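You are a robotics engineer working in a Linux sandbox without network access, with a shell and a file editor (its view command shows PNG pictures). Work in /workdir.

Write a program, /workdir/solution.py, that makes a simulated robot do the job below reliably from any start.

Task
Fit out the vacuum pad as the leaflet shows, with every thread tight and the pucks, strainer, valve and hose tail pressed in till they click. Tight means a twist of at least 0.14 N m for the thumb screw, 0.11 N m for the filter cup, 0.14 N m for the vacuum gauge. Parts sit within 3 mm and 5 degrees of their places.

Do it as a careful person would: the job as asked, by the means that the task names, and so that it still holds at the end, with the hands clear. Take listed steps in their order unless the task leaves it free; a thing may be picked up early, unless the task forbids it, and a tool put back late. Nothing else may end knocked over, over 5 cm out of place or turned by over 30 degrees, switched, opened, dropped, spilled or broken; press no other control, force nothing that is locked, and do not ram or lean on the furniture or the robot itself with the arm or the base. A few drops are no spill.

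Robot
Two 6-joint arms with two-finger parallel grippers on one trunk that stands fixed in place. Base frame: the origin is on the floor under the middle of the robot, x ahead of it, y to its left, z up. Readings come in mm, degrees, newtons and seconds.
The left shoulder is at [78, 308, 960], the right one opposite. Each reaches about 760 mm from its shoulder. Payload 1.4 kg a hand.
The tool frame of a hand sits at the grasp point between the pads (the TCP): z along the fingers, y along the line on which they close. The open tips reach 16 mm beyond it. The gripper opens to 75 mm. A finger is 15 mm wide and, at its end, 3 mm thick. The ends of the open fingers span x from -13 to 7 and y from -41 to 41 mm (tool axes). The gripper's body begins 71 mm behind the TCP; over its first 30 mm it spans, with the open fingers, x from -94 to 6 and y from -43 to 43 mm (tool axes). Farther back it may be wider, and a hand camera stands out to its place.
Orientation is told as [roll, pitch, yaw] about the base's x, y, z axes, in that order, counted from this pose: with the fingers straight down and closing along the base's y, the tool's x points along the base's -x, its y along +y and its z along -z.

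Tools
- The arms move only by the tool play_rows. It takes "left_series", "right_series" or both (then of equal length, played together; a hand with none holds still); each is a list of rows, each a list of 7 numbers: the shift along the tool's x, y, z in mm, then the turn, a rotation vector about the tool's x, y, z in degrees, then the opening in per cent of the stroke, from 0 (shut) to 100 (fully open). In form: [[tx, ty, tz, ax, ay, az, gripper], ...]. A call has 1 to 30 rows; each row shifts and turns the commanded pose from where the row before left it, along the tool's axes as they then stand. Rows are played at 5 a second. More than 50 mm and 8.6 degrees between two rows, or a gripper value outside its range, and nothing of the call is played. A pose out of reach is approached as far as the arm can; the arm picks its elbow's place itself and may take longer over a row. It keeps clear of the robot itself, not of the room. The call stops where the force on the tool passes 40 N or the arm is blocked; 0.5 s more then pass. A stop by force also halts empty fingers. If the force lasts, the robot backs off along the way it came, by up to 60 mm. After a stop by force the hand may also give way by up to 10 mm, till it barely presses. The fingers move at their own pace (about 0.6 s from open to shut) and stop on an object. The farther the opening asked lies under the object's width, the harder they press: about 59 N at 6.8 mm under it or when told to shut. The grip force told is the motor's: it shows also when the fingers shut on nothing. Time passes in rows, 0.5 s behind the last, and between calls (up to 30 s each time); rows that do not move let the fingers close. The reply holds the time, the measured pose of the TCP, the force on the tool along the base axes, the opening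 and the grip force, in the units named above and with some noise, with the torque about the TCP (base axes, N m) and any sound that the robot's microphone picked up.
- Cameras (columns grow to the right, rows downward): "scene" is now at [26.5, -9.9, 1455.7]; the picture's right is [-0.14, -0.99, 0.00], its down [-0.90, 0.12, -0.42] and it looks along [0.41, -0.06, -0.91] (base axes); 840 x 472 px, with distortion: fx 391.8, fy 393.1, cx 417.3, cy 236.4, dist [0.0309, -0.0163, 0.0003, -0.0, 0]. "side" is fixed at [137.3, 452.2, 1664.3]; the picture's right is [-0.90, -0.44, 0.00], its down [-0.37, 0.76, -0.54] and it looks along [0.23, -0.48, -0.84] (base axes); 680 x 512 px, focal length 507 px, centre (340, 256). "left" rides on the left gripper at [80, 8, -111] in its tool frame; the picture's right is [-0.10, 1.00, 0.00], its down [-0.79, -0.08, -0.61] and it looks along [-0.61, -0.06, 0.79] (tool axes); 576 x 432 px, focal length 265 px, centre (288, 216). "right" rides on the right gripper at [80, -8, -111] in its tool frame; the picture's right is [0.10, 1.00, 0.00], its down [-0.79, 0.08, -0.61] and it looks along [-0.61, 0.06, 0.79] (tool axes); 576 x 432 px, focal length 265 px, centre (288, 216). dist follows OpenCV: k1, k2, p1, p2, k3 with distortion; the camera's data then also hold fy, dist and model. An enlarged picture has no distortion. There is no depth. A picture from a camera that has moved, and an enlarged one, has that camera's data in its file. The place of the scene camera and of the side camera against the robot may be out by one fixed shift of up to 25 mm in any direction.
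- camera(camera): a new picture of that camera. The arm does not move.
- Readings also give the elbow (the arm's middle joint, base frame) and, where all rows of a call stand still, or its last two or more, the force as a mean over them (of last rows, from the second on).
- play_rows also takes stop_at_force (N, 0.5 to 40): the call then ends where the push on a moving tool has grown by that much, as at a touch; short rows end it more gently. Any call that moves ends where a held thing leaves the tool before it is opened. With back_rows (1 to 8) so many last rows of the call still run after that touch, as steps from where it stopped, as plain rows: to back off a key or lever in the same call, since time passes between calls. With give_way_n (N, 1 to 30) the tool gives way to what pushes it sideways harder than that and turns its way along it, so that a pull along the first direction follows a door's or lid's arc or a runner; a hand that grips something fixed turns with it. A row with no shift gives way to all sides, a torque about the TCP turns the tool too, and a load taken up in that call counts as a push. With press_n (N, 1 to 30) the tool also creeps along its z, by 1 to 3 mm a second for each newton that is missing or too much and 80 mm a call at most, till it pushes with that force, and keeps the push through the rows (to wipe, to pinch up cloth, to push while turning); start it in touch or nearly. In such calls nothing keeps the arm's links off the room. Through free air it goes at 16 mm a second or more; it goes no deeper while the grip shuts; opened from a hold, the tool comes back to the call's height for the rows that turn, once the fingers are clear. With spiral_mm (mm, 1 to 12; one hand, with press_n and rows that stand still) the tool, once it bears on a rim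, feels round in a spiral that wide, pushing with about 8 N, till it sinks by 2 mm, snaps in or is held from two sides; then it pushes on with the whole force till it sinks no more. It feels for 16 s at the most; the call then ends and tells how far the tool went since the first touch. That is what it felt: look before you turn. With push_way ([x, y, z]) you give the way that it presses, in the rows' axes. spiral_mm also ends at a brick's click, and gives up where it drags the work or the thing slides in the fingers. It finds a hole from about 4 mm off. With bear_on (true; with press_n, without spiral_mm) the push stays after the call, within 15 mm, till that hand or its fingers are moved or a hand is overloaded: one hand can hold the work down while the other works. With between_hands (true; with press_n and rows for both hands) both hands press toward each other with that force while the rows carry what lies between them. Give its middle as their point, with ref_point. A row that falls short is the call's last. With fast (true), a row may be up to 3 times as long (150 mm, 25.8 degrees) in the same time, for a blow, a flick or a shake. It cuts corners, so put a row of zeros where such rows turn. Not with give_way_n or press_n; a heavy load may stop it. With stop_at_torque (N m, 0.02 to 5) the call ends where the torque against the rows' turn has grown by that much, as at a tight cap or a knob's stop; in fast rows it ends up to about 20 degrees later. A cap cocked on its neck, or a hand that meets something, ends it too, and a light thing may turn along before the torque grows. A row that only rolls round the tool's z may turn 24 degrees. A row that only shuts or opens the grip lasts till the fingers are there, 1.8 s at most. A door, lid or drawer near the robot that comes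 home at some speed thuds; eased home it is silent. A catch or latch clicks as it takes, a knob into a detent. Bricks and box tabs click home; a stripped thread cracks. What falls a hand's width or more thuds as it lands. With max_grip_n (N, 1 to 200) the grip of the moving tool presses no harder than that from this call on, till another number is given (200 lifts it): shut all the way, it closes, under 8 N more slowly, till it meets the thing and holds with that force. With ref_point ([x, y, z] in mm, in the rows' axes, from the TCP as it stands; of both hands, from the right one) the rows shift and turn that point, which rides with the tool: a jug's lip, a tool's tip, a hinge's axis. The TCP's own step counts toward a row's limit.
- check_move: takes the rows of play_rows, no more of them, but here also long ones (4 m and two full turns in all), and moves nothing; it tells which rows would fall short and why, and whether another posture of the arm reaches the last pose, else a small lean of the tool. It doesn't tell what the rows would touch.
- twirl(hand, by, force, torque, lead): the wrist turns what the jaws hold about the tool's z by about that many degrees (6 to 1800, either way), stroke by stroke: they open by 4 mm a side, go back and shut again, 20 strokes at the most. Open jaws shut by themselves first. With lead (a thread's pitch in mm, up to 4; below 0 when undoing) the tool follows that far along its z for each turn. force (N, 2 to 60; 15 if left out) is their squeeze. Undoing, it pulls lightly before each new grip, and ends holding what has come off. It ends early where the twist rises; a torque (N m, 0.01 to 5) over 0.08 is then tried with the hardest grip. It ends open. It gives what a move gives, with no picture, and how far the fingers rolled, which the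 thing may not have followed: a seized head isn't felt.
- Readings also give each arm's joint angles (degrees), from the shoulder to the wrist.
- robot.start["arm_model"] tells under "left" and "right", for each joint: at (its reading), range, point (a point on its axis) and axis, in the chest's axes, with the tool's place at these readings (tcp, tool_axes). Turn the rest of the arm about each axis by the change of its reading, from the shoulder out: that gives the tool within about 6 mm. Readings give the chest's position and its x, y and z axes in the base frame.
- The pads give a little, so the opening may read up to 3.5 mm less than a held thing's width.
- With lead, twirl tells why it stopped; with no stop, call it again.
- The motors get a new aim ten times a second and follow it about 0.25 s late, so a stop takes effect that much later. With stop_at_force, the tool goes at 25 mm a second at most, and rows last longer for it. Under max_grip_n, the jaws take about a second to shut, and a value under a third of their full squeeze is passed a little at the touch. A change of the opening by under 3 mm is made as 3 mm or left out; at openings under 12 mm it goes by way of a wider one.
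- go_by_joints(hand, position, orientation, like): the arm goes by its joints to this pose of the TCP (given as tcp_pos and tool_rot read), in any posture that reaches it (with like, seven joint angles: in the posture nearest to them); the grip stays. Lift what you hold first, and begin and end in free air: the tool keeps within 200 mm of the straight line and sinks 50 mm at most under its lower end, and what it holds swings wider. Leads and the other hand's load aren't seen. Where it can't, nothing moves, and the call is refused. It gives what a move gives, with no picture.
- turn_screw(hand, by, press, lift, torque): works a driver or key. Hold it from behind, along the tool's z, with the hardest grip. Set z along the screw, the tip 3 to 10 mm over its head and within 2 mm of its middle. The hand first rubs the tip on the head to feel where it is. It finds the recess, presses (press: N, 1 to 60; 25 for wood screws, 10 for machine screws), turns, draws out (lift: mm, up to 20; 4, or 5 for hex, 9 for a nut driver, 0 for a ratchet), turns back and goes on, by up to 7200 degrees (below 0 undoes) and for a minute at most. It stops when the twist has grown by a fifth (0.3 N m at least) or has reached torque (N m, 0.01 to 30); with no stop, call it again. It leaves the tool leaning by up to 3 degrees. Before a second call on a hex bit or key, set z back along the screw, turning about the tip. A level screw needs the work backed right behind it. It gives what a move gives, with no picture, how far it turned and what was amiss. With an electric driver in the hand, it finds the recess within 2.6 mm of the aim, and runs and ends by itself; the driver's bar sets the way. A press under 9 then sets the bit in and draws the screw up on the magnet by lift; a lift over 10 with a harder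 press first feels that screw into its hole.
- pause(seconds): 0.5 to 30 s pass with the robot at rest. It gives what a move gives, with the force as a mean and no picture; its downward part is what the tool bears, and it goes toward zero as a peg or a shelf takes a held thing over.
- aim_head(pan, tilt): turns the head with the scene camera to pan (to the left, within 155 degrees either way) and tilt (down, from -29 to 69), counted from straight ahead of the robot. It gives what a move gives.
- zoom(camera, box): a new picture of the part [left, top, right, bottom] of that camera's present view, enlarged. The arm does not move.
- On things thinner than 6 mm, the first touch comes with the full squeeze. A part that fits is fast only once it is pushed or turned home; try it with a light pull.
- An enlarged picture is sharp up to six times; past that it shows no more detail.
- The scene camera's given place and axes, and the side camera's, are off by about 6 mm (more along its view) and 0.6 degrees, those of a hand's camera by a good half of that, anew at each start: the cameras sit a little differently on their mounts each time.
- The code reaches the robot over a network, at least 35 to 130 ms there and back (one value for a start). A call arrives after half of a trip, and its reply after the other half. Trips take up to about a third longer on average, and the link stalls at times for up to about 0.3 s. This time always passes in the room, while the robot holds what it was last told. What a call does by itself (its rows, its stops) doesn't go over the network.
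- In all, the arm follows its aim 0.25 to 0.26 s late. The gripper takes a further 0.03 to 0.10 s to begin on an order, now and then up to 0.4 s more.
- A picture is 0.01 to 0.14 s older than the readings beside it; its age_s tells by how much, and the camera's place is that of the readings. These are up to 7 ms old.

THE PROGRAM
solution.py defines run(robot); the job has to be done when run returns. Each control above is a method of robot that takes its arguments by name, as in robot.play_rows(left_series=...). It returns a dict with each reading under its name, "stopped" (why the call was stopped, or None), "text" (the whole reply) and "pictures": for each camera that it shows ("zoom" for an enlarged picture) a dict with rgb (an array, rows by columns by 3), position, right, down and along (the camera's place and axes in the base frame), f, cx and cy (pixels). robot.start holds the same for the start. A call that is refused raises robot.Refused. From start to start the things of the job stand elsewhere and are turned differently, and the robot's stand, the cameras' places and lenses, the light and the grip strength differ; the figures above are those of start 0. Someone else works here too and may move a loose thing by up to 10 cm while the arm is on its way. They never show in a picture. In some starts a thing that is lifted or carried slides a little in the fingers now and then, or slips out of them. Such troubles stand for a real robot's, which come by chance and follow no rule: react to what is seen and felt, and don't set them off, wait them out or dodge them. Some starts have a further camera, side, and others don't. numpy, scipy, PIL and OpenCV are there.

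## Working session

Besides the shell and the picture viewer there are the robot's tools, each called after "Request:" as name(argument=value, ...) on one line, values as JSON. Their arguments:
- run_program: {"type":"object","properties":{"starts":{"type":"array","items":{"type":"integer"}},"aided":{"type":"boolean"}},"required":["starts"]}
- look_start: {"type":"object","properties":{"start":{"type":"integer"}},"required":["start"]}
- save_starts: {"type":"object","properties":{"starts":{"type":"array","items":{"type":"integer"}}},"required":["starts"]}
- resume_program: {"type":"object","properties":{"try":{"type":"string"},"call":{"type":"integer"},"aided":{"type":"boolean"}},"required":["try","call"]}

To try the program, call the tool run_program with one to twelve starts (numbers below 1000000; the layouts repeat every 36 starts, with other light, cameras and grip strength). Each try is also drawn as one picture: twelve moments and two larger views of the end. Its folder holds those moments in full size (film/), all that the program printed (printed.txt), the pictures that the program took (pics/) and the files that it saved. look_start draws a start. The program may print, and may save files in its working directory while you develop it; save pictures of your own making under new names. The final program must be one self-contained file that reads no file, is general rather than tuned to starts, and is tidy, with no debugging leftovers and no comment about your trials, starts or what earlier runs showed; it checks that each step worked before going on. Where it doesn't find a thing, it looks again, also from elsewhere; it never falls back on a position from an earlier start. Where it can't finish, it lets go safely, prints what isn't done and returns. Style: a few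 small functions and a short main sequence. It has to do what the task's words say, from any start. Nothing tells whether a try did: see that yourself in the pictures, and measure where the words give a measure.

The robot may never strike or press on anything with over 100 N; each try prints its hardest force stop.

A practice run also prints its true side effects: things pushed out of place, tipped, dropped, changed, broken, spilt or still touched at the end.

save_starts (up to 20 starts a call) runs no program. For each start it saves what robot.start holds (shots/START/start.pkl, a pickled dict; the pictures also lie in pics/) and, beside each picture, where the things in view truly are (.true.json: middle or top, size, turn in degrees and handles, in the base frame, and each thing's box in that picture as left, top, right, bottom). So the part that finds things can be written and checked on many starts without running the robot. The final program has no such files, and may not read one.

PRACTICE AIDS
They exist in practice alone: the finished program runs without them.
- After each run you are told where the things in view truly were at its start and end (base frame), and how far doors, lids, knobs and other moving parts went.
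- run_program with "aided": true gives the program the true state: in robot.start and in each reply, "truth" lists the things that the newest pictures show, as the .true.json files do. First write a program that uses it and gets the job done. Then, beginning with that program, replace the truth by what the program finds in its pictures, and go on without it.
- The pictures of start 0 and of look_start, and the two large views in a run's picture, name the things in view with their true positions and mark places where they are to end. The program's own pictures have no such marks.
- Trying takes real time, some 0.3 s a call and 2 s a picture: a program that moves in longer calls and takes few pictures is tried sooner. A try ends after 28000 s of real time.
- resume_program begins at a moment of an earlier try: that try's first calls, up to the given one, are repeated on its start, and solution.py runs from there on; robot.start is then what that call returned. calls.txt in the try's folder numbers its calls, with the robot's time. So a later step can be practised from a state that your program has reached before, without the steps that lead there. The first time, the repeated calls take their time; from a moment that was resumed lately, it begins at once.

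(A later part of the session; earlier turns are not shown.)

```bash
cd /workdir; cat src/h_skills*
```

```text
# ---------------------------------------------------------------- taking and laying down

SQUEEZE = {"cup": 24, "cartridge": 30}  # newtons; all else takes the full grip
LEEWAY = 3  # by how much a grip may have turned out deeper than planned


def one_grip(hand):
    """The grip that a hand has on its part."""
    return Grips(inv(hand.hold)[None], np.array([hand.width]), np.zeros(1))


def shove(bench, thing, push):
    """Slide a part over the table with the shut fingers, in stretches so short that nothing heavy gives way."""
    hand, heading = push.hand, unit(push.shift)
    note("shove", thing.kind, hand.name, push.cost, push.shift, "tilt", angle_between(push.tool[:3, 2], -Z))  # DEBUG
    bench.use(hand)
    hand.travel(pose(HOVER * Z) @ push.tool, bench.relief(), 0)
    hand.line(pose(14 * Z) @ push.tool)
    hand.settle(push.tool, 2.5)
    for distance in np.arange(7, norm(push.shift) + 8, 10):
        hand.line(pose(distance * heading) @ push.tool, 3, push=0.5 * WEIGHTS.get(thing.kind, 0) * heading, rest=0)
        gone = (hand.pose() - push.tool)[:3, 3] @ heading
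        note("  gone", distance, (hand.pose() - push.tool)[:3, 3], hand.reading("ft_force"))  # DEBUG
        if gone < distance - 18:
            break
    thing.T = pose(max(gone - 7, 0) * heading) @ thing.T
    hand.line(pose(-4 * heading) @ hand.pose(), 4, rest=0)
    hand.line(pose(HOVER * Z) @ hand.pose(), 10)


def plan_grasp(bench, thing, route):
    """A grasp on a part; one that lies too awkwardly for that is shoved elsewhere instead."""
    grasp = route.grasp(thing, bench.relief(thing), bench.random)
    if grasp and grasp.effort + 5 * bench.misses < 15:
        return grasp
    push = route.push(thing, bench.relief(), bench.bounds, bench.random)
    note("awkward", grasp and grasp.effort, push and push.cost, route.prospects(thing, np.zeros((1, 3))))  # DEBUG
    if push and not (grasp and push.cost > grasp.effort + 5 * bench.misses):
        shove(bench, thing, push)
        bench.misses = 0
        raise Trouble(f"the {thing.kind} had to be shoved")
    if not grasp:
        raise Trouble(f"there is no way to take the {thing.kind}")
    return grasp


def take(bench, thing, route):
    """Pick up a loose part in a way that suits its route; returns the hand."""
    grasp = route.grasp(thing, bench.relief(thing), bench.random)
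    bench.inspect(grasp.hand if grasp else bench.nearest_hand(thing.middle()), thing)
    for _ in range(4):
        grasp = plan_grasp(bench, thing, route)
        hand, before = grasp.hand, squared(thing)
        note("take", thing.kind, hand.name, grasp.cost, grasp.effort, "tilt", angle_between(grasp.tool[:3, 2], -Z), grasp.width, grasp.opening)  # DEBUG
        bench.use(hand)
        hand.travel(hover(grasp.tool), bench.relief(), min(grasp.opening, 75))
        view = hand.look(thing.middle(), thing.shape.radius + 15)
        poses = thing.T @ turn(X, [0, 16, -16] if norm(gap(thing.T, before)) > 10 else [0])
        seen = locate(view, thing.kind, poses, 10, bench.around(hand, thing), (3, 3, 0.8, 1.5, 1.5, 3), 1)
        shot("hover", view, [seen], others=hand.fingers())  # DEBUG
        bench.confirm(thing, seen)
        tool = squared(thing) @ inv(before) @ grasp.tool
        if norm(gap(grasp.tool, tool) / [1, 1, 1, 4, 4, 4]) < 5:
            break
    hand.line(hover(tool, 14))
    hand.settle(tool)
    missed = gap(tool, hand.pose())
    width = hand.grip(0, SQUEEZE.get(thing.kind, 200)) if norm(missed[:3]) < 4 else 0
    note(" grip", width, missed)  # DEBUG
    if not -4 < width - grasp.width < 2:
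        hand.grip(min(grasp.opening, 75))
        hand.line(hover(tool))
        bench.misses += 1
        bench.doubted += [Thing(thing.kind, thing.T)] * (bench.misses > 1)
        raise Trouble(f"the fingers missed the {thing.kind}")
    hand.held, hand.width, hand.source = thing, grasp.width, hand.pose()
    hand.hold = inv(tool @ step(missed * [1, 0, 1, 0, 1, 0])) @ squared(thing)
    lift(hand)
    if "strip" in thing.kind:
        tell_side(hand, (width + hand.reading("grip_width")) / 2)
    bench.sight_held(hand, hand.look(thing.middle(), thing.shape.radius + 10))
    return hand


def lift(hand):
    """Raise the held part, or leave it where it is if a thread holds it there."""
    here = hand.pose()
    hand.line(hover(here, 14), 7)
    note(" lifted", (hand.pose() - here)[2, 3], hand.reading("ft_force"))  # DEBUG
    if hand.held.threaded and (hand.pose() - here)[2, 3] < 4:
        hand.line(here, 7)
        raise Trouble(f"the {let_go(hand).kind} is stuck")
    with contextlib.suppress(OutOfReach):
        hand.line(hover(here), 12)


def tell_side(hand, width):
    """A strip is a millimetre higher than wide, so the fingers' width tells which of its faces they hold."""
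    note(" strip width", width, hand.width)  # DEBUG
    if abs(hand.hold[1, 1]) < 0.95 and abs(hand.hold[1, 2]) < 0.95:
        return
    hand.width = 13 if width > 11.15 else 12
    if (hand.width == 13) != (abs(hand.hold[1, 2]) > 0.7):
        hand.hold = hand.hold @ turn(X, 90)
        hand.held.T = hand.pose() @ hand.hold


def let_go(hand):
    """Open the fingers a little and draw back."""
    here, thing = hand.pose(), hand.held
    hand.follow([here], rest=0)
    hand.held = None
    hand.grip(hand.width + 8)
    with contextlib.suppress(OutOfReach):
        hand.line(hover(here, 12), 8, rest=0)
        hand.line(hover(here))
    return thing


def set_down(bench, hand, route):
    """Lay the held part on the spot from which its route goes on best."""
    costs, stop = route.by_stop(hand, one_grip(hand))
    tool, rest = stop(0) if np.isfinite(costs[0]) else (pose(2 * Z) @ hand.source, hand.source @ hand.hold)
    note("set down", costs[0], tool[:3, 3], "tilt", angle_between(tool[:3, 2], -Z), angle_between((tool @ hand.hold)[:3, 2], Z))  # DEBUG
    hand.travel(hover(tool), route.relief)
    hand.line(hover(tool, 8))
    hand.settle(tool)
    held, resting = (carry(T, hand.held.shape.corners)[:, 2].min() for T in (tool @ hand.hold, rest))
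    hand.line(pose((resting - held) * Z) @ tool, 1.5)
    let_go(hand).T = rest


def fetch(bench, seat):
    """Get a part into a hand such that the hand can bring it to the seat; returns the hand."""
    kind = seat.kind
    for _ in range(5):
        doubts = sum(thing.kind == kind for thing in bench.doubted[-3:])
        if (doubts == 3 and bench.failures % 2) or not any(thing.kind == kind for thing in bench.loose):
            bench.scout(kind)
        things = [thing for thing in bench.loose if thing.kind == kind]
        things = [thing for thing in things if norm(thing.middle() - seat.pose(bench)[:3, 3]) < 25 + thing.shape.radius / 2] or things
        if len(things) > 1:
            route = bench.route(kind, seat.goal(bench))
            grasps = [route.grasp(thing, bench.relief(thing), bench.random) for thing in things]
            things = [things[np.argmin([grasp.cost if grasp else np.inf for grasp in grasps])]]
        route = bench.route(kind, seat.goal(bench), things[0])
        hand = take(bench, things[0], route)
        straight = bench.route(kind, seat.goal(bench, LEEWAY)).straight(hand, one_grip(hand))[0][0]
        if straight < RESTAGE + 10 or straight < route.by_stop(hand, one_grip(hand))[0][0] + 3:
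            return hand
        set_down(bench, hand, route)
    raise Trouble(f"no fitting grip on the {kind}")


# ---------------------------------------------------------------- fitting parts

class Seat:
    """Where a part belongs on its host, the height at which it meets its opening, and how it is put and made fast."""

    def __init__(self, kind, host, place, entry, put, fasten, yaw=0):
        self.kind, self.host, self.T = kind, host, pose(place) @ turn(Z, yaw)
        self.entry, self.put, self.fasten = entry, put, fasten
        self.ready = {"screw": 8, "cup": 10, "fence": 20}.get(kind, entry - 1.5 if entry else 5)  # the most that it stands up once put
        self.thing, self.done, self.redo = None, False, False

    def pose(self, bench):
        return bench.host(self.host).T @ self.T

    def goal(self, bench, leeway=0):
        """The pose as far down as the fingers have to bring the part."""
        return self.pose(bench) @ pose(Z * (leeway + 2))


def take_aim(bench, hand, seat):
    bench.sight_work(hand, seat.host, seat.pose(bench)[:3, 3], max(80, SHAPES[seat.kind].radius + 20))


def arrive(bench, hand, seat, start):
    """Carry the held part to a start pose (in the seat's frame) and take aim there.

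    Returns a function that gives the tool pose for any such pose, and one that tells the part's present one."""
    def tool_at(T):
        return seat.pose(bench) @ T @ spin @ inv(hand.hold)

    for _ in range(3):
        goal, hold = seat.goal(bench, LEEWAY), hand.hold
        costs, tool = bench.route(seat.kind, goal).straight(hand, one_grip(hand))
        if np.isinf(costs[0]):
            raise Trouble(f"the {seat.kind} lies badly in the fingers")
        spin = inv(goal) @ tool(0) @ hand.hold
        note("arrive", seat.kind, costs[0], "tilt", angle_between(tool(0)[:3, 2], -Z))  # DEBUG
        hand.travel(pose(22 * Z) @ tool_at(start), bench.relief())
        hand.line(tool_at(start))
        take_aim(bench, hand, seat)
        if norm(gap(hold, hand.hold)[3:]) < 8:
            break
    return tool_at, lambda: gap(seat.pose(bench), hand.pose() @ hand.hold @ inv(spin))


def peck_in(bench, hand, seat):
    """Dip the part onto its opening, each time a little elsewhere, until it sinks in."""
    def dip(aim, *heights):
        hand.follow(tool_at(pose(np.outer(seat.entry + np.array(heights), Z)) @ aim))
        return offset()[:3] - seat.entry * Z

    landings = [-1.1, -1.1]
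    for n in range(24):
        if n % 8 == 0:
            tool_at, offset = arrive(bench, hand, seat, pose((seat.entry + 12) * Z))
            centre = dip(np.eye(4), 13, 13, 10, 7, 4) * [-0.6, -0.6, 0]
            note("  dry", offset())  # DEBUG
        if n % 4 == 0:
            take_aim(bench, hand, seat)
        skew = np.sin(2.1 * n) * min(1, n / 6) * (seat.kind == "fence")
        aim = pose(centre + carry(turn(Z, 137.5 * n), (0.55 + n // 8 * 0.25) * np.sqrt(n % 8) * X)) @ turn(Z, skew)
        rim = sorted(landings)[-2]
        landings.append(dip(aim, 10, 10, 7, 4, 1, -2, -5)[2])
        note("  peck", aim[:2, 3] - centre[:2], offset()[:3] - seat.entry * Z, hand.reading("ft_force")[2])  # DEBUG
        if landings[-1] < rim - 1.6 and dip(aim, -7, -9)[2] < rim - 3.4:
            break
    else:
        raise Trouble(f"the {seat.kind} does not find its hole")
    note("  sank", offset(), hand.reading("ft_force")[2])  # DEBUG
    hand.line(pose(-min(offset()[2] - 5, 25) * Z * (seat.kind == "cup")) @ hand.pose(), 3)
    stir(hand, (0, 2, 4, 5, 2, 0) if seat.fasten is screw_home else (0,))
    for aside in 2.5 * SPINS[np.arange(8) * 9 % 24, :3, 0]:
        if offset()[2] > seat.ready - 1.7 and seat.fasten is screw_home:
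            dip(pose(aside) @ aim, *(offset()[2] - seat.entry + np.array([2.5, 2.5, 0, -3])))
            note("   jog", offset())  # DEBUG
    note("  down", offset(), hand.reading("ft_force")[2])  # DEBUG


def stir(hand, radii):
    """Circle with the held part under a light push, so that it drops as deep as it will."""
    centre = hand.pose()
    for radius in radii:
        centre[2, 3] = hand.pose()[2, 3] - 1
        hand.follow(pose(radius * SPINS[::3 if radius else 12, :3, 0]) @ centre, -2.5 * Z, rest=0)
        note("   stir", hand.pose()[:3, 3] - centre[:3, 3], hand.reading("ft_force")[2])  # DEBUG


def slide_in(bench, hand, seat):
    """Set the manifold on the pad's board and slide its nipple into the plate."""
    tool_at, offset = arrive(bench, hand, seat, pose([0, -18, 14]))
    inward = seat.pose(bench)[:3, 1]
    for n in range(10):
        aside = 0.7 * (n // 2) * (-1) ** (n // 2)
        hand.settle(tool_at(pose([aside, -15, 1])))
        hand.line(tool_at(pose([aside, -15, 0])), push=-1.5 * Z)
        hand.line(tool_at(pose([aside, 0, 0])), 2, push=1.5 * inward - 1.5 * Z, rest=2)
        note("  slide", offset())  # DEBUG
        if offset()[1] > -8:
            hand.line(tool_at(pose(Y)), 2, push=4.5 * inward - 1.5 * Z, rest=3)
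            note("  slide", offset())  # DEBUG
            return
    raise Trouble("the manifold's nipple does not find its hole")


def lay_in(bench, hand, seat):
    """Dip a corner of the strip into the groove, slide it against an end and a side, and lay it flat."""
    tool_at, offset = arrive(bench, hand, seat, pose(20 * Z))
    axes, place = seat.pose(bench)[:3, :3], seat.pose(bench)[:3, 3]
    short, slope = (4, 3) if seat.kind == "long strip" else (5.5, 9)

    def stance(ways, x, y, z, roll=0, pitch=0):
        corner = SHAPES[seat.kind].corners.max(0) * ways * [1, 1, -1]
        return tool_at(pose([x, y, z] * ways) @ about(corner, turn(Y, ways[0] * pitch) @ turn(X, -ways[1] * roll)))

    def freedom(ways):
        tool, points = stance(ways, -short, -3, 1.5, 16, slope), hand_skin(hand.width)
        return min(hand.reach(tool)[1], 5, 1.5 * bench.relief().room(tool[None], points[points[:, 2] < -5])[0])

    def ease_to(push, *where):
        hand.line(stance(ways, *where), 1.5, 2, push=axes @ (push * ways * [1, 1, -1]), rest=2)
        note("  lay", where, np.append(offset()[:3] * ways, offset()[3:]), hand.reading("ft_force"))  # DEBUG
        return offset()[:3] * ways

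    ways = np.where(np.array([(tool_at(np.eye(4))[:3, 3] - place) @ axes[:, 0], (arm_base(hand.side) - place) @ axes[:, 1], 1]) < 0, -1, 1)
    for attempt in range(4):
        ways = max(ways, ways * [1, -1, 1], key=freedom)
        note("  ways", ways, freedom(ways), freedom(ways * [1, -1, 1]))  # DEBUG
        hand.settle(stance(ways, 0, 0, 19))
        take_aim(bench, hand, seat)
        hand.line(stance(ways, -short, -3, 19, 16, slope), 6, rest=0)
        hand.settle(stance(ways, -short, -3, 7, 16, slope))
        if ease_to((0, 0, 1), -short, -3, 1.5, 16, slope)[2] < 12 + 0.7 * slope and ease_to((2, 0, 1), 0.5, -3, 1.5, 16, slope)[0] < 5:
            ease_to((1.5, 0, 2), 0.5, -3, 1.5, 16)
            ease_to((0.5, 1.5, 2), 0.5, 0.5, 0.5, 16)
            ease_to((0, 1.5, 2.5), 0.5, 0.5, 0)
            for x, y in (-1, 0), (0, -1), (1, 0), (0, 1):
                ease_to((1.5 * x, 1.5 * y, 3), x, y, 0)
            if ease_to((0, 0, 4), 0, 0, 0)[2] < 2 + 0.5 * attempt:
                return
        hand.line(pose(18 * Z) @ hand.pose(), 5)
        ways[0] *= -1
    raise Trouble(f"the {seat.kind} does not go into the groove")


def adopt(bench, seat, thing):
    """Count a loose part as standing on the seat."""
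    bench.loose.remove(thing)
    bench.fitted.append(thing)
    seat.thing = thing


def unseat(bench, seat, reason):
    """Count the part on a seat as loose again, to be put anew."""
    bench.fitted.remove(seat.thing)
    bench.loose.append(seat.thing)
    seat.thing, seat.done, seat.redo = None, False, True
    raise Misfit(f"the {seat.kind} {reason}")


# how a rolled strip jams in the groove
WEDGED = pose([[0, -1.4, 1.7], [0, 1.4, 1.7], [0, -1.3, 3], [0, 1.3, 3], [0, 0, 2.3]]) @ turn(X, [21, -21, 33, -33, 45])


def seen_on_seat(view, kind, place, others):
    """A part as a view shows it on its seat, in which it may stand too high or askew."""
    if kind in ROUND:
        return locate(view, kind, place @ pose(np.outer(np.arange(0, 13, 2), Z)), 0.5, others, (0.4, 0.4, 4, 1.5, 1.5, 1))
    seen = locate(view, kind, place @ pose(np.outer([0, 5, 10] if kind == "fence" else [0], Z)), 3, others, (2, 1.5), 1)
    rolled = locate(view, kind, place @ WEDGED, 3, others, (2, 1.5), 2) if "strip" in kind else seen
    return rolled if rolled.quality > seen.quality + 0.05 else seen


def behold(bench, hand, seat):
    """Look whether the part stands on its seat, first from where the hand is, if any; returns how far it is off (mm, degrees)."""
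    thing, kind = seat.thing, seat.kind
    for again in False, True:
        if again or not hand or angle_between(carry(hand.pose(), hand.mount[:3, 3]) - thing.middle(), Z) > 50:
            hand = hand or bench.nearest_hand(thing.middle())
            bench.visit(hand, thing.middle(), thing.shape.radius)
        view = bench.sight_work(hand, seat.host, thing.middle(), max(70, thing.shape.radius + 20))
        seen = seen_on_seat(view, kind, seat.pose(bench), bench.around(hand, thing))
        off = gap(seat.pose(bench), seen.T)
        note("measure", kind, seen.quality, off)  # DEBUG
        shot("measure", view, [seen], others=bench.around(hand, thing), crop=(thing.middle(), thing.shape.radius + 20))  # DEBUG
        if seen.quality > (0.6 if "strip" in kind else 0.44) and norm(off[:2]) < 4.5 and off[2] < seat.ready:
            thing.T, thing.quality = seen.T, seen.quality
            return off if abs(off[3]) < 15 else unseat(bench, seat, "is wedged")
    bench.upset = kind not in ROUND
    unseat(bench, seat, "is not on its seat")


def fingertip(bench, points, relief, slant=30):
    """The best hand and tool poses to have the shut fingertips at these points, in one attitude; or None."""
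    leans = turn(np.array(list(itertools.product(range(-slant, slant + 1, 10), repeat=2))) @ [X, Y])
    attitude = (leans[:, None] @ SPINS).reshape(-1, 4, 4) @ pose(axes=DOWN)
    tips = carry(attitude, np.array([[6, 3, 16], [6, -3, 16], [-6, 3, 16], [-6, -3, 16]]))
    weights = np.exp(-tips[..., 2:] + tips[..., 2:].min(1, keepdims=True))
    lowest = (tips * weights).sum(1) / weights.sum(1) * [1, 1, 0] + tips[..., 2:].min(1) * Z
    tools = pose(np.array(points)[:, None] - lowest) @ attitude
    costs = np.array([sum(tool_costs(hand, pose(2 * Z) @ row, [0], relief) for row in tools) for hand in bench.hands])
    costs += 6 * np.array([[hand.parked] for hand in bench.hands]) + bench.random.uniform(0, 0.5, costs.shape)
    which, best = np.unravel_index(costs.argmin(), costs.shape)
    if not np.isfinite(costs.min()):
        raise Trouble("no way to get the fingertips there")
    return bench.hands[which], tools[:, best]


def poke(bench, seat, spots, force):
    """Press on spots (in the seat's frame), up to the force or to a click; returns by how much each lies higher."""
    place, before = seat.pose(bench), bench.pad.T
    relief = Relief(bench.things(seat.thing) + [Thing(seat.kind, place)], bench.table)
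    hand, tools = fingertip(bench, carry(place, np.array(spots)), relief)
    bench.use(hand)
    hand.travel(pose(35 * Z) @ tools[0], bench.relief(), 0)
    take_aim(bench, hand, seat)
    rise, rises = np.clip(gap(seat.pose(bench), seat.thing.T)[2], 0, 12), []

    def press(push):
        hand.follow([pose((hand.pose() - tool)[2, 3] * Z) @ tool], -push * Z, rest=2)
        note("  poke", push, hand.reading("ft_force"), hand.pose()[:3, 3] - tool[:3, 3])  # DEBUG

    for tool in bench.pad.T @ inv(before) @ tools:
        hand.line(pose((rise + 22) * Z) @ tool, rest=0)
        hand.settle(pose((rise + 6) * Z) @ tool)
        hand.line(pose((rise - 3) * Z) @ tool, 1.5)
        for push in np.linspace(0, force, int(force / 4) + 1)[1:]:
            if not bench.link.clicked:
                press(push)
        press(4)
        rises.append((hand.pose() - tool)[2, 3])
        hand.line(pose((rise + 22) * Z) @ tool, rest=0)
    hand.line(pose(35 * Z) @ tool)
    hand.grip(50)
    note("stands", seat.kind, np.array(rises))  # DEBUG
    return np.array(rises)


def top_spots(seat):
    """Where to press on a part: its middle, or both ends of a long one."""
    length, _, top = seat.thing.shape.corners.max(0)
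    return [(0, 0, top)] if seat.kind in ROUND else [(length - 15, 0, top), (15 - length, 0, top)]


def rest_home(bench, seat):
    off = gap(seat.pose(bench), seat.thing.T)
    if norm(off[:3]) > 2.6 or norm(off[3:]) > 3:
        unseat(bench, seat, "does not lie right")


def click_home(bench, seat):
    for _ in range(3):
        if not bench.link.clicked:
            poke(bench, seat, top_spots(seat), 33)
    if not bench.link.clicked:
        unseat(bench, seat, "does not click home")


def press_home(bench, seat):
    for _ in range(2):
        if abs(poke(bench, seat, top_spots(seat), 20)).max() < 3.2:
            return
    unseat(bench, seat, "does not go down")


def bed_home(bench, seat):
    """Press on both ends of a strip, and tell their heights against the plate beside it."""
    for _ in range(2):
        first, plate, last = poke(bench, seat, np.insert(top_spots(seat), 1, (0, -20, -1.5), 0), 8)
        if max(first, last) - plate < 2.6:
            return
    unseat(bench, seat, "does not go down")


SLIP_GRIP = {"screw": 45, "gauge": 24, "cup": 24}  # newtons, at which the fingers slip before the thread suffers
TIGHT = 0.24  # N m, as read with the wrist's friction in it


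def turning_range(bench, seat):
    """The hand that can turn a seated part the farthest in one stroke, and its tool poses for that stroke.

    Where an upright hand does not reach well, it leans."""
    width, best = ROUND[seat.kind][0][1], (-np.inf, None, None)
    relief, top = bench.relief(seat.thing), seat.thing.shape.corners[:, 2].max()
    for hand, lean in itertools.product(bench.hands, (0, 15, 28)):
        tools = seat.pose(bench) @ turn(Z, np.arange(0, -720, -10)) @ pose((top - 4) * Z) @ turn(Y, -lean) @ pose(11 * Z, DOWN)
        margin = hand.reach(tools)[1]
        fine = (margin > 3) & (hand.reach(hover(tools, 30))[1] > 1) & (relief.room(tools, hand_skin(width, width + 8)) > 1)
        for first in range(36):
            count = np.argmin(np.append(fine[first:first + 21], False))
            score = min(count, 6 + count / 2) + margin[first:first + count + 1].min().clip(0, 20) / 15 - 2 * hand.parked - lean / 3
            if count > 3 and score > best[0]:
                best = score, hand, tools[first:first + count]
    if best[1] is None:
        raise Trouble(f"there is no room to turn the {seat.kind}")
    return best[1:]


def stroke(hand, tools, push):
    """Turn through the tool poses bit by bit, until the part resists or the slipping fingers stray off it.

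    Returns the index of the last pose, and the sign of tightness that showed: 0 for none, 1 for a clear one."""
    stride = 90 // hand.width
    for first in range(0, len(tools) - 1, stride):
        last = min(first + stride, len(tools) - 1)
        hand.follow(tools[last:first:-2][::-1], push, rest=0, fast=True)
        resisted, strayed = hand.reading("ft_torque")[2] > TIGHT, norm((hand.pose() - tools[last])[:2, 3]) > 6
        if resisted or strayed:
            return last, 1 if resisted else 0.5
    return last, 0


def twist(bench, seat, way, most):
    """Turn the part in (way 1) or out (way -1) by up to so many degrees; returns how far, whether it got tight, and the hand."""
    hand, tools = turning_range(bench, seat)
    hand.width, before = ROUND[seat.kind][0][1], bench.pad.T
    bench.use(hand)
    hand.travel(hover(tools[::way][0], 30), bench.relief(), hand.width + 9)
    rise = behold(bench, hand, seat)[2]
    tools = pose(rise / 2 * Z) @ bench.pad.T @ inv(before) @ tools[::way]
    hand.settle(tools[0])
    reached = tightness = turned = 0
    note("strokes", hand.name, len(tools), way, "tilt", angle_between(tools[0][:3, 2], -Z))  # DEBUG
    while turned < most and tightness < 3:
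        hand.play([hand.aim], [hand.width + 9])
        hand.follow(np.vstack([tools[reached::-2], tools[:1]]), fast=True)
        hand.grip(0, SLIP_GRIP[seat.kind] * (1 if way > 0 else 1.4))
        seat.thing.threaded = True
        reached, sign = stroke(hand, tools, -2.5 * Z * (way > 0))
        turned, tightness = turned + 10 * reached, tightness + sign if sign and way > 0 else 0
        note("  stroke", bench.link.reply["time"], reached, hand.reading("grip_width"), gap(tools[reached], hand.pose()), hand.reading("ft_torque")[2], tightness)  # DEBUG
    let_go(hand)
    return turned, tightness >= 3, hand


def screw_home(bench, seat):
    """Turn the part in till it is tight, and out again if it got tight before it was down."""
    turned, tight, hand = twist(bench, seat, 1, 3200)
    if not tight:
        unseat(bench, seat, "does not get tight")
    if behold(bench, hand, seat)[2] > 2.2 and turned < 800:
        twist(bench, seat, -1, turned + 200)
        raise Trouble(f"the {seat.kind} got tight before it was down")


def free_run(bench, thing, margin):
    """How far the pad may be drawn toward the robot before it comes within a margin (mm) of a loose part."""
    runs = np.arange(0, 200, 5)
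    points = carry(inv(bench.pad.T), carry(thing.T, thing.shape.skin) + runs[:, None, None] * X) - bench.pad.shape.middle
    met = (abs(points) < np.ptp(bench.pad.shape.corners, axis=0) / 2 + margin)[..., :2].all(-1).any(-1)
    return runs[met].min(initial=999)


def wanted_pull(bench):
    """How far the pad is to come toward the robot for the arms to reach its plate and screws; the table's edge sets a limit."""
    pull = max(bench.pad.T[0, 3] - 360, carry(bench.pad.T, bench.pad.shape.holes[-2:])[:, 0].max() - 410)
    pull = min(pull, carry(bench.pad.T, bench.pad.shape.corners)[:, 0].min() - bench.bounds[0, 0] + 85)
    return pull if pull > 20 else 0


def clear_away(bench, things):
    for thing in things:
        route = bench.route(thing.kind, None, thing, keep_out=200)
        set_down(bench, take(bench, thing, route), route)


def clear_way(bench):
    """Move the parts that lie before the pad, or in the gaps beside it, to free spots."""
    pull, near = wanted_pull(bench), [thing for thing in bench.loose if thing.middle()[0] < bench.pad.middle()[0] + 20]
    clear_away(bench, [thing for thing in near if pull and free_run(bench, thing, 8) < pull + 10])


def draw_near(bench):
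    """Pull the pad by its rim toward the robot."""
    pull = min(wanted_pull(bench), *(free_run(bench, thing, -4) - 10 for thing in bench.loose))
    if pull < 20:
        return
    rims = bench.pad.T @ pose([[-85.5, -25, 0], [85.5, -25, 0], [7, -70.7, 0], [7, 70.7, 0]]) @ turn(Z, [90, 90, 0, 0])
    tools = rims[rims[:, 0, 3].argmin()] @ HALF_TURNS[:2, None] @ turn(Y, np.arange(-20, 21, 10)) @ pose(12.5 * Z, DOWN)
    tools, relief = tools.reshape(-1, 4, 4), bench.relief()
    costs = np.array([tool_costs(hand, pose(8 * Z) @ tools, [17], relief) for hand in bench.hands])
    which, best = np.unravel_index(costs.argmin(), costs.shape)
    hand, grip = bench.hands[which], inv(bench.pad.T) @ tools[best]
    bench.use(hand)
    hand.travel(hover(tools[best], 25), relief, 17)
    bench.sight_work(hand, "pad", tools[best][:3, 3], 100)
    hand.settle(hover(bench.pad.T @ grip, 7))
    hand.line(bench.pad.T @ grip, 2, push=-2 * Z)
    width, here = hand.grip(0, 30), hand.pose()
    if width > 4:
        hand.line(pose(-pull * X) @ here, 6, push=-10 * X)
    note("drag", pull, width, hand.pose()[:3, 3] - here[:3, 3])  # DEBUG
    bench.move_work(pose((hand.pose()[:3, 3] - here[:3, 3]) * [1, 1, 0]))
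    hand.width = 9
    let_go(hand)
    bench.survey()
    if wanted_pull(bench) > 30:
        raise Trouble("the pad did not come near enough")
```

```bash
cd /workdir; cat src/g_bench*
```

```text
# ---------------------------------------------------------------- what the robot knows of the table

TABLE_EDGE = 200  # how far the table reaches from the middle of the boards toward the robot


class Bench:
    """The things on the table, in a frame that is tied to the head camera and levelled by the pad."""

    def __init__(self, robot):
        self.link, self.random = Link(robot), np.random.default_rng(0)
        self.hands = [Hand(self.link, name) for name in SIDES]
        self.pad, self.loose, self.fitted, self.doubted = None, [], [], []
        self.upset = False  # whether the table has to be surveyed anew
        self.failures = self.misses = 0  # how often the present step has failed, and how often by a missed grip

    def open(self, pan, tilt):
        """Find the pad, the boards, the leaflet and the parts with the head turned so."""
        for hand in self.hands:
            hand.park()
        self.link.call("aim_head", pan=pan, tilt=tilt)
        self.head = view_of(self.link.call("camera", camera="scene")["pictures"]["scene"])
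        overview, view = self.photograph()
        levelling = about(view.eye, swing(self.pad.T[:3, 2], Z))
        self.head.C = overview.C = view.C = levelling @ view.C
        self.pad.T = levelling @ self.pad.T
        self.table = self.pad.T[2, 3] - PAD_HEIGHT
        middle = self.pad.middle() * [1, 1, 0] + self.table * Z
        self.boards = [find_fixture(view, f"{name} board", middle - 285 * side * Y, [self.pad]) for name, side in SIDES.items()]
        self.homes = [board.T for board in self.boards]
        self.centre = np.mean(self.homes, 0)[:3, 3]
        self.leaflet = find_fixture(overview, "leaflet", self.centre + 185 * X, [self.pad])
        self.bounds = self.centre + [[40 - TABLE_EDGE, -520, -99], [300, 520, 99]]  # where a part is safe on the table
        self.view, self.overview = view, overview  # DEBUG
        self.find_parts(view)

    def things(self, *left_out):
        every = [self.pad, *self.boards, self.leaflet, *self.loose, *self.fitted]
        return [thing for thing in every if thing not in left_out and all(thing is not hand.held for hand in self.hands)]

    def relief(self, *left_out):
        return Relief(self.things(*left_out), self.table)

    def host(self, kind):
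        return next(thing for thing in [self.pad, *self.fitted] if thing.kind == kind)

    def move_work(self, move):
        """Move the pad with all that is fitted to it."""
        for thing in self.pad, *self.fitted:
            thing.T = move @ thing.T

    def photograph(self):
        """An overview and a sharp view of the table from the head camera; also finds the pad in them."""
        head = self.head

        def enlarged(pixel, width):
            return view_of(self.link.zoom("scene", np.array(pixel), width, head.size), head.C)

        overview = enlarged(head.centre, head.size[0])
        if self.pad is None:
            self.pad = Thing("pad", spot_pad(overview))
            self.corners = head.project(self.pad.middle() + list(itertools.product((-260, 400), (-560, 560), [-18])))
        low, high = np.maximum(self.corners.min(0), 0), np.minimum(self.corners.max(0), head.size)
        extent = head.size * head.focal / SHARP
        counts = np.ceil((high - low - 8) / (extent - 8)).astype(int)
        middles = itertools.product(*map(np.linspace, low + extent / 2, high - extent / 2, counts))
        view = stitch([enlarged(middle, extent[0]) for middle in middles], overview, SHARP)
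        view.white = overview.white = plate_white(view, self.pad.T)
        if hasattr(self, "table"):
            pad = follow_flat(view, self.pad, self.fitted)
        else:
            pad = refine(view, self.pad, (), 14, (0.5, 0.5, 2), 16, (10, 1))
            pad = refine(view, pad, (), 4, (0.2, 0.2, 0.5), 4, (10, 1))
        self.move_work(pad.T @ inv(self.pad.T))
        return overview, view

    def survey(self):
        """Bring the places of all things up to date with the head camera."""
        for hand in self.hands:
            hand.park(self.relief())
        _, view = self.photograph()
        for board in self.boards:
            board.T = follow_flat(view, board, [self.pad]).T
        ground, known, self.loose = [self.pad, *self.boards, *self.fitted], self.loose, []
        for thing in known:
            seen = locate(view, thing.kind, thing.T[None], 6, ground, (2, 2), 1, self.loose)
            if credit(seen, self.doubted) > PARTS[thing.kind].sure - 0.06:
                self.loose.append(thing if norm(seen.middle() - thing.middle()) < 4 else seen)
        self.find_parts(view)
        self.view = view  # DEBUG
        shot("survey", view, self.things(self.leaflet))  # DEBUG

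    def find_parts(self, view, hidden=(), strictness=0):
        """Look in a view for the parts that are neither fitted nor known to lie somewhere."""
        ground = [self.pad, *self.boards]
        relief = Relief(ground + self.fitted, self.table)
        points = view.on_level(np.mgrid[:view.size[0], :view.size[1]].T, self.table + 5) - self.centre
        free = (points[..., 0] > 5 - TABLE_EDGE) & (points[..., 0] < 330) & (abs(points[..., 1]) < 560)
        free &= ~cover(view, [self.leaflet, *hidden], 5) & (cv2.erode(view.rgb.max(2), np.ones((9, 9))) > 0)
        maps = clue_maps(view, view.scale(view.on_level(view.size / 2, self.table)))
        maps["whiter"] *= ~cover(view, [Thing("plate", self.pad.T)], 2)
        for kind, part in PARTS.items():
            for _ in range(part.count - sum(thing.kind == kind for thing in self.loose + self.fitted)):
                taken = self.loose + self.fitted
                clue = sum(maps[name] for name in part.clues) * (free & ~cover(view, taken, 2))
                thing = find_part(view, kind, clue, ground, relief, taken, self.doubted)
                if thing and thing.quality > strictness * part.sure:
                    self.loose.append(thing)
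                    note("found", kind, thing.quality, thing.middle() - self.table * Z, angle_between(thing.T[:3, 2], Z))  # DEBUG

    def scout(self, kind):
        """Look for a part all over the table with the hands' cameras."""
        self.loose = [thing for thing in self.loose if thing.kind != kind or thing.quality > PARTS[kind].sure]
        for y, x in itertools.product((-420, -220, 0, 220, 420), (-110, 100)):
            if any(thing.kind == kind for thing in self.loose):
                return
            point = self.centre + [x, y, 10]
            hand = self.nearest_hand(point)
            self.find_parts(self.visit(hand, point, 100), hand.fingers(), 1)
        raise Trouble(f"no {kind} is to be seen")

    def spots(self, relief, keep_out=0):
        """A few free, level places within easy reach, at least keep_out to the side of the pad's middle."""
        grid = np.mgrid[self.centre[0] - TABLE_EDGE + 60:560:20, -560:561:20, :1].reshape(3, -1).T
        disc = np.vstack([radius * SPINS[:, :3, 0] for radius in (0, 12, 24, 36)])
        heights = relief.under(grid[:, None] + disc)
        grid[:, 2] = heights[:, 0, 0]
        level = (heights[..., -1].max(1) - heights[..., 0].min(1) < 2) & (grid[:, 2] < self.table + PAD_HEIGHT + 2)
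        grid = grid[level & (abs(grid[:, 1] - self.pad.middle()[1]) >= keep_out) & (abs(grid[:, 1] - self.centre[1]) < 520)]
        chosen = []
        for aim in itertools.product((330, 430), (-430, -280, -130, 130, 280, 430), [0]):
            chosen += [norm((grid - aim)[:, :2], axis=1).argmin()] if len(grid) else []
        return grid[np.unique(chosen).astype(int)]

    def route(self, kind, goal, *left_out, keep_out=0):
        relief = self.relief(*left_out)
        return Route(self.hands, kind, goal, relief, self.spots(relief, keep_out))

    def nearest_hand(self, point):
        return min(self.hands, key=lambda hand: norm(point - arm_base(hand.side)))

    def outlooks(self, hand, point, distances, lean, relief):
        """Some tool poses from which the hand's camera sees the point."""
        random, n = self.random, 6000
        leans = turn(random.uniform(-lean, lean, (n, 3)) * [1, 1, 0]) @ turn(Z, random.uniform(-180, 180, n))
        ahead = carry(hand.mount, random.uniform(*distances, (n, 1)) * unit(np.array([0, -0.3, 1])))
        poses = pose(point) @ leans @ pose(axes=DOWN) @ pose(-ahead)
        poses = poses[hand.reach(poses)[1] > 8][:800]
        return poses[relief.room(pose([10, 0, -25]) @ poses, hand_skin(75)) == len(Relief.MARGINS)]

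    def tour(self, hand, point, count, relief):
        """Outlooks on a point that are as unlike each other as may be, in a handy order."""
        poses = self.outlooks(hand, point, (190, 270), 32, relief)
        if len(poses) < count:
            return poses
        q = hand.reach(poses)[0] * [2, 1, 1, 1, 1.5, 0.6]
        chosen = [abs(hand.reach(poses)[0] - hand.joints()).max(1).argmin()]
        while len(chosen) < count:
            chosen.append(np.min([norm(q - q[k], axis=1) for k in chosen], 0).argmax())
        for k in range(1, count):
            chosen[k:] = sorted(chosen[k:], key=lambda other: abs(q[other] - q[chosen[k - 1]]).max())
        return poses[chosen]

    def calibrate(self, hand, board):
        """Learn the arm's errors from its camera's views of the pad and of the board on its side."""
        relief = Relief(self.things(), self.table + 85)
        for _ in range(3):
            hand.forget()
            misses = []
            for fixture, count in (self.pad, 8), (board, 3):
                for target in self.tour(hand, fixture.middle() + 15 * Z, count, relief):
                    hand.travel(target, relief)
                    view, seen = hand.look(), Thing(fixture.kind, fixture.T)
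                    if len(hand.sightings) < 4:
                        view.white = plate_white(view, self.pad.T)
                        seen = search(view, seen, hand.fingers(), 55)
                    seen = refine(view, seen, hand.fingers(), 18, 3, 8, (10, 10))
                    misses.append(norm(seen.middle() - fixture.middle()))
                    if seen.quality > 0.6 and (len(hand.sightings) < 4 or misses[-1] < 12):
                        hand.learn(view, fixture.T @ inv(seen.T) @ view.C)
                        if fixture is self.pad:
                            hand.white = 350 * unit(plate_white(view, seen.T))
            note("calibrated", hand.name, np.array(misses), len(hand.sightings), hand.errors[12:18], (hand.lens.project(carry(hand.mount @ inv(hand.camera_mount()), FINGER_ENDS)) - [dark_peak(hand.lens, p) for p in hand.lens.project(FINGER_ENDS)]).ravel())  # DEBUG
            if len(hand.sightings) > 6 and np.median(misses[4:]) < 5:
                return hand.park(relief)
        raise Trouble(f"the {hand.name} hand's camera does not make out the pad")

    def use(self, hand):
        """Get the other arm out of the way."""
        for other in self.hands:
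            if other is not hand and not other.parked:
                other.park(self.relief())

    def visit(self, hand, point, radius):
        """A close view of what lies within a radius of a point, from as steeply above as the hand can get."""
        relief = self.relief()
        poses = self.outlooks(hand, point, 150 + radius + np.array([0, 40]), 55, relief)
        if not len(poses):
            raise Trouble(f"the place is out of the {hand.name} hand's sight")
        slant = angle_between((poses @ hand.mount)[:, :3, 3] - point, Z)
        way = abs(hand.reach(poses)[0] - hand.joints()).max(1) / (6 + 30 * self.failures)
        self.use(hand)
        hand.travel(poses[(abs(slant - 30).clip(4) + way).argmin()], relief, 60)
        return hand.look(point, radius + 28)

    def around(self, hand, thing):
        """What may hide a thing from the hand's camera."""
        near = [other for other in self.things(thing, self.leaflet)
                if norm(other.middle() - thing.middle()) < other.shape.radius + thing.shape.radius + 15]
        return hand.fingers() + near

    def confirm(self, thing, seen):
        """Take over the pose in which a loose part was seen, or give the part up as lost."""
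        note(" seen", thing.kind, seen.quality, seen.shown / seen.shape.radius, seen.middle() - thing.middle(), angle_between(seen.T[:3, 2], Z))  # DEBUG
        fitted = any(other.kind == seen.kind and norm(other.middle() - seen.middle()) < 8 for other in self.fitted)
        if fitted or not convincing(seen, min(0.02 * self.failures, 0.1)):
            self.loose.remove(thing)
            self.doubted.append(thing)
            raise Trouble(f"the {thing.kind} is not where it was")
        twins = seen.T @ turn(X, [0, 90] if "strip" in thing.kind else [0])
        thing.T, thing.quality = max(twins, key=lambda T: abs(T[:3, 2] @ thing.T[:3, 2])), seen.quality

    def inspect(self, hand, thing):
        """Make out from close by how a loose part lies."""
        view = self.visit(hand, thing.middle(), thing.shape.radius)
        seen = recognise(view, thing, self.around(hand, thing), self.relief(thing))
        shot("inspect", view, [seen], thing=thing, others=self.around(hand, thing), head=self.view)  # DEBUG
        self.confirm(thing, seen)

    def sight_held(self, hand, view):
        """Correct where the held part sits in the fingers, between which it may have turned or slid."""
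        held, tool = hand.held, hand.pose()

        def located(pitches, play):
            poses = tool @ about(12 * Z, turn(Y, pitches)) @ hand.hold
            return locate(view, held.kind, poses, 4, hand.fingers(), (1.5, 0.4, 1.5, 0.05, play, 0.2), 2, axes=tool[:3, :3])

        kept, turned = located([0], 0.6), located([0, 5, -5, 10, -10, 17, -17, 25, -25, 34, -34, 44, -44], 5)
        doubt = 0.07 if held.kind in ("puck", "strainer") else 0.04  # a flat disc hardly shows its tilt
        seen = turned if turned.quality > kept.quality + doubt + norm(gap(kept.T, turned.T)[3:]) / 700 else kept
        note(" held", seen.quality, gap(hand.hold, inv(tool) @ seen.T))  # DEBUG
        if seen.quality > 0.4:
            held.T, hand.hold = seen.T, inv(tool) @ seen.T

    def sight_work(self, hand, kind, point, half=80):
        """A view of a point of the work, in which its pad or manifold and any held part are located again."""
        view, host = hand.look(point, half), self.host(kind)
        others = hand.fingers() + [thing for thing in (*self.fitted, hand.held) if thing and thing is not host]
        for radius, least in (10, 0.55), (30, 0.62), (5, 0.45):
            seen = refine(view, host, others, radius, (0, 0, radius / 12), 0, (3, 3, 1.5, 0.3, 0.3, 0.7))
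            note(" work", kind, seen.quality, gap(host.T, seen.T))  # DEBUG
            if seen.quality > least:
                self.move_work(seen.T @ inv(host.T))
                break
        else:
            shot("lost work", view, [seen], others=others)  # DEBUG
            if not self.failures:
                raise Trouble(f"the {kind} is not where it was")
        if hand.held:
            self.sight_held(hand, view)
            shot("aim", view, [host, hand.held], others=others)  # DEBUG
        return view
```

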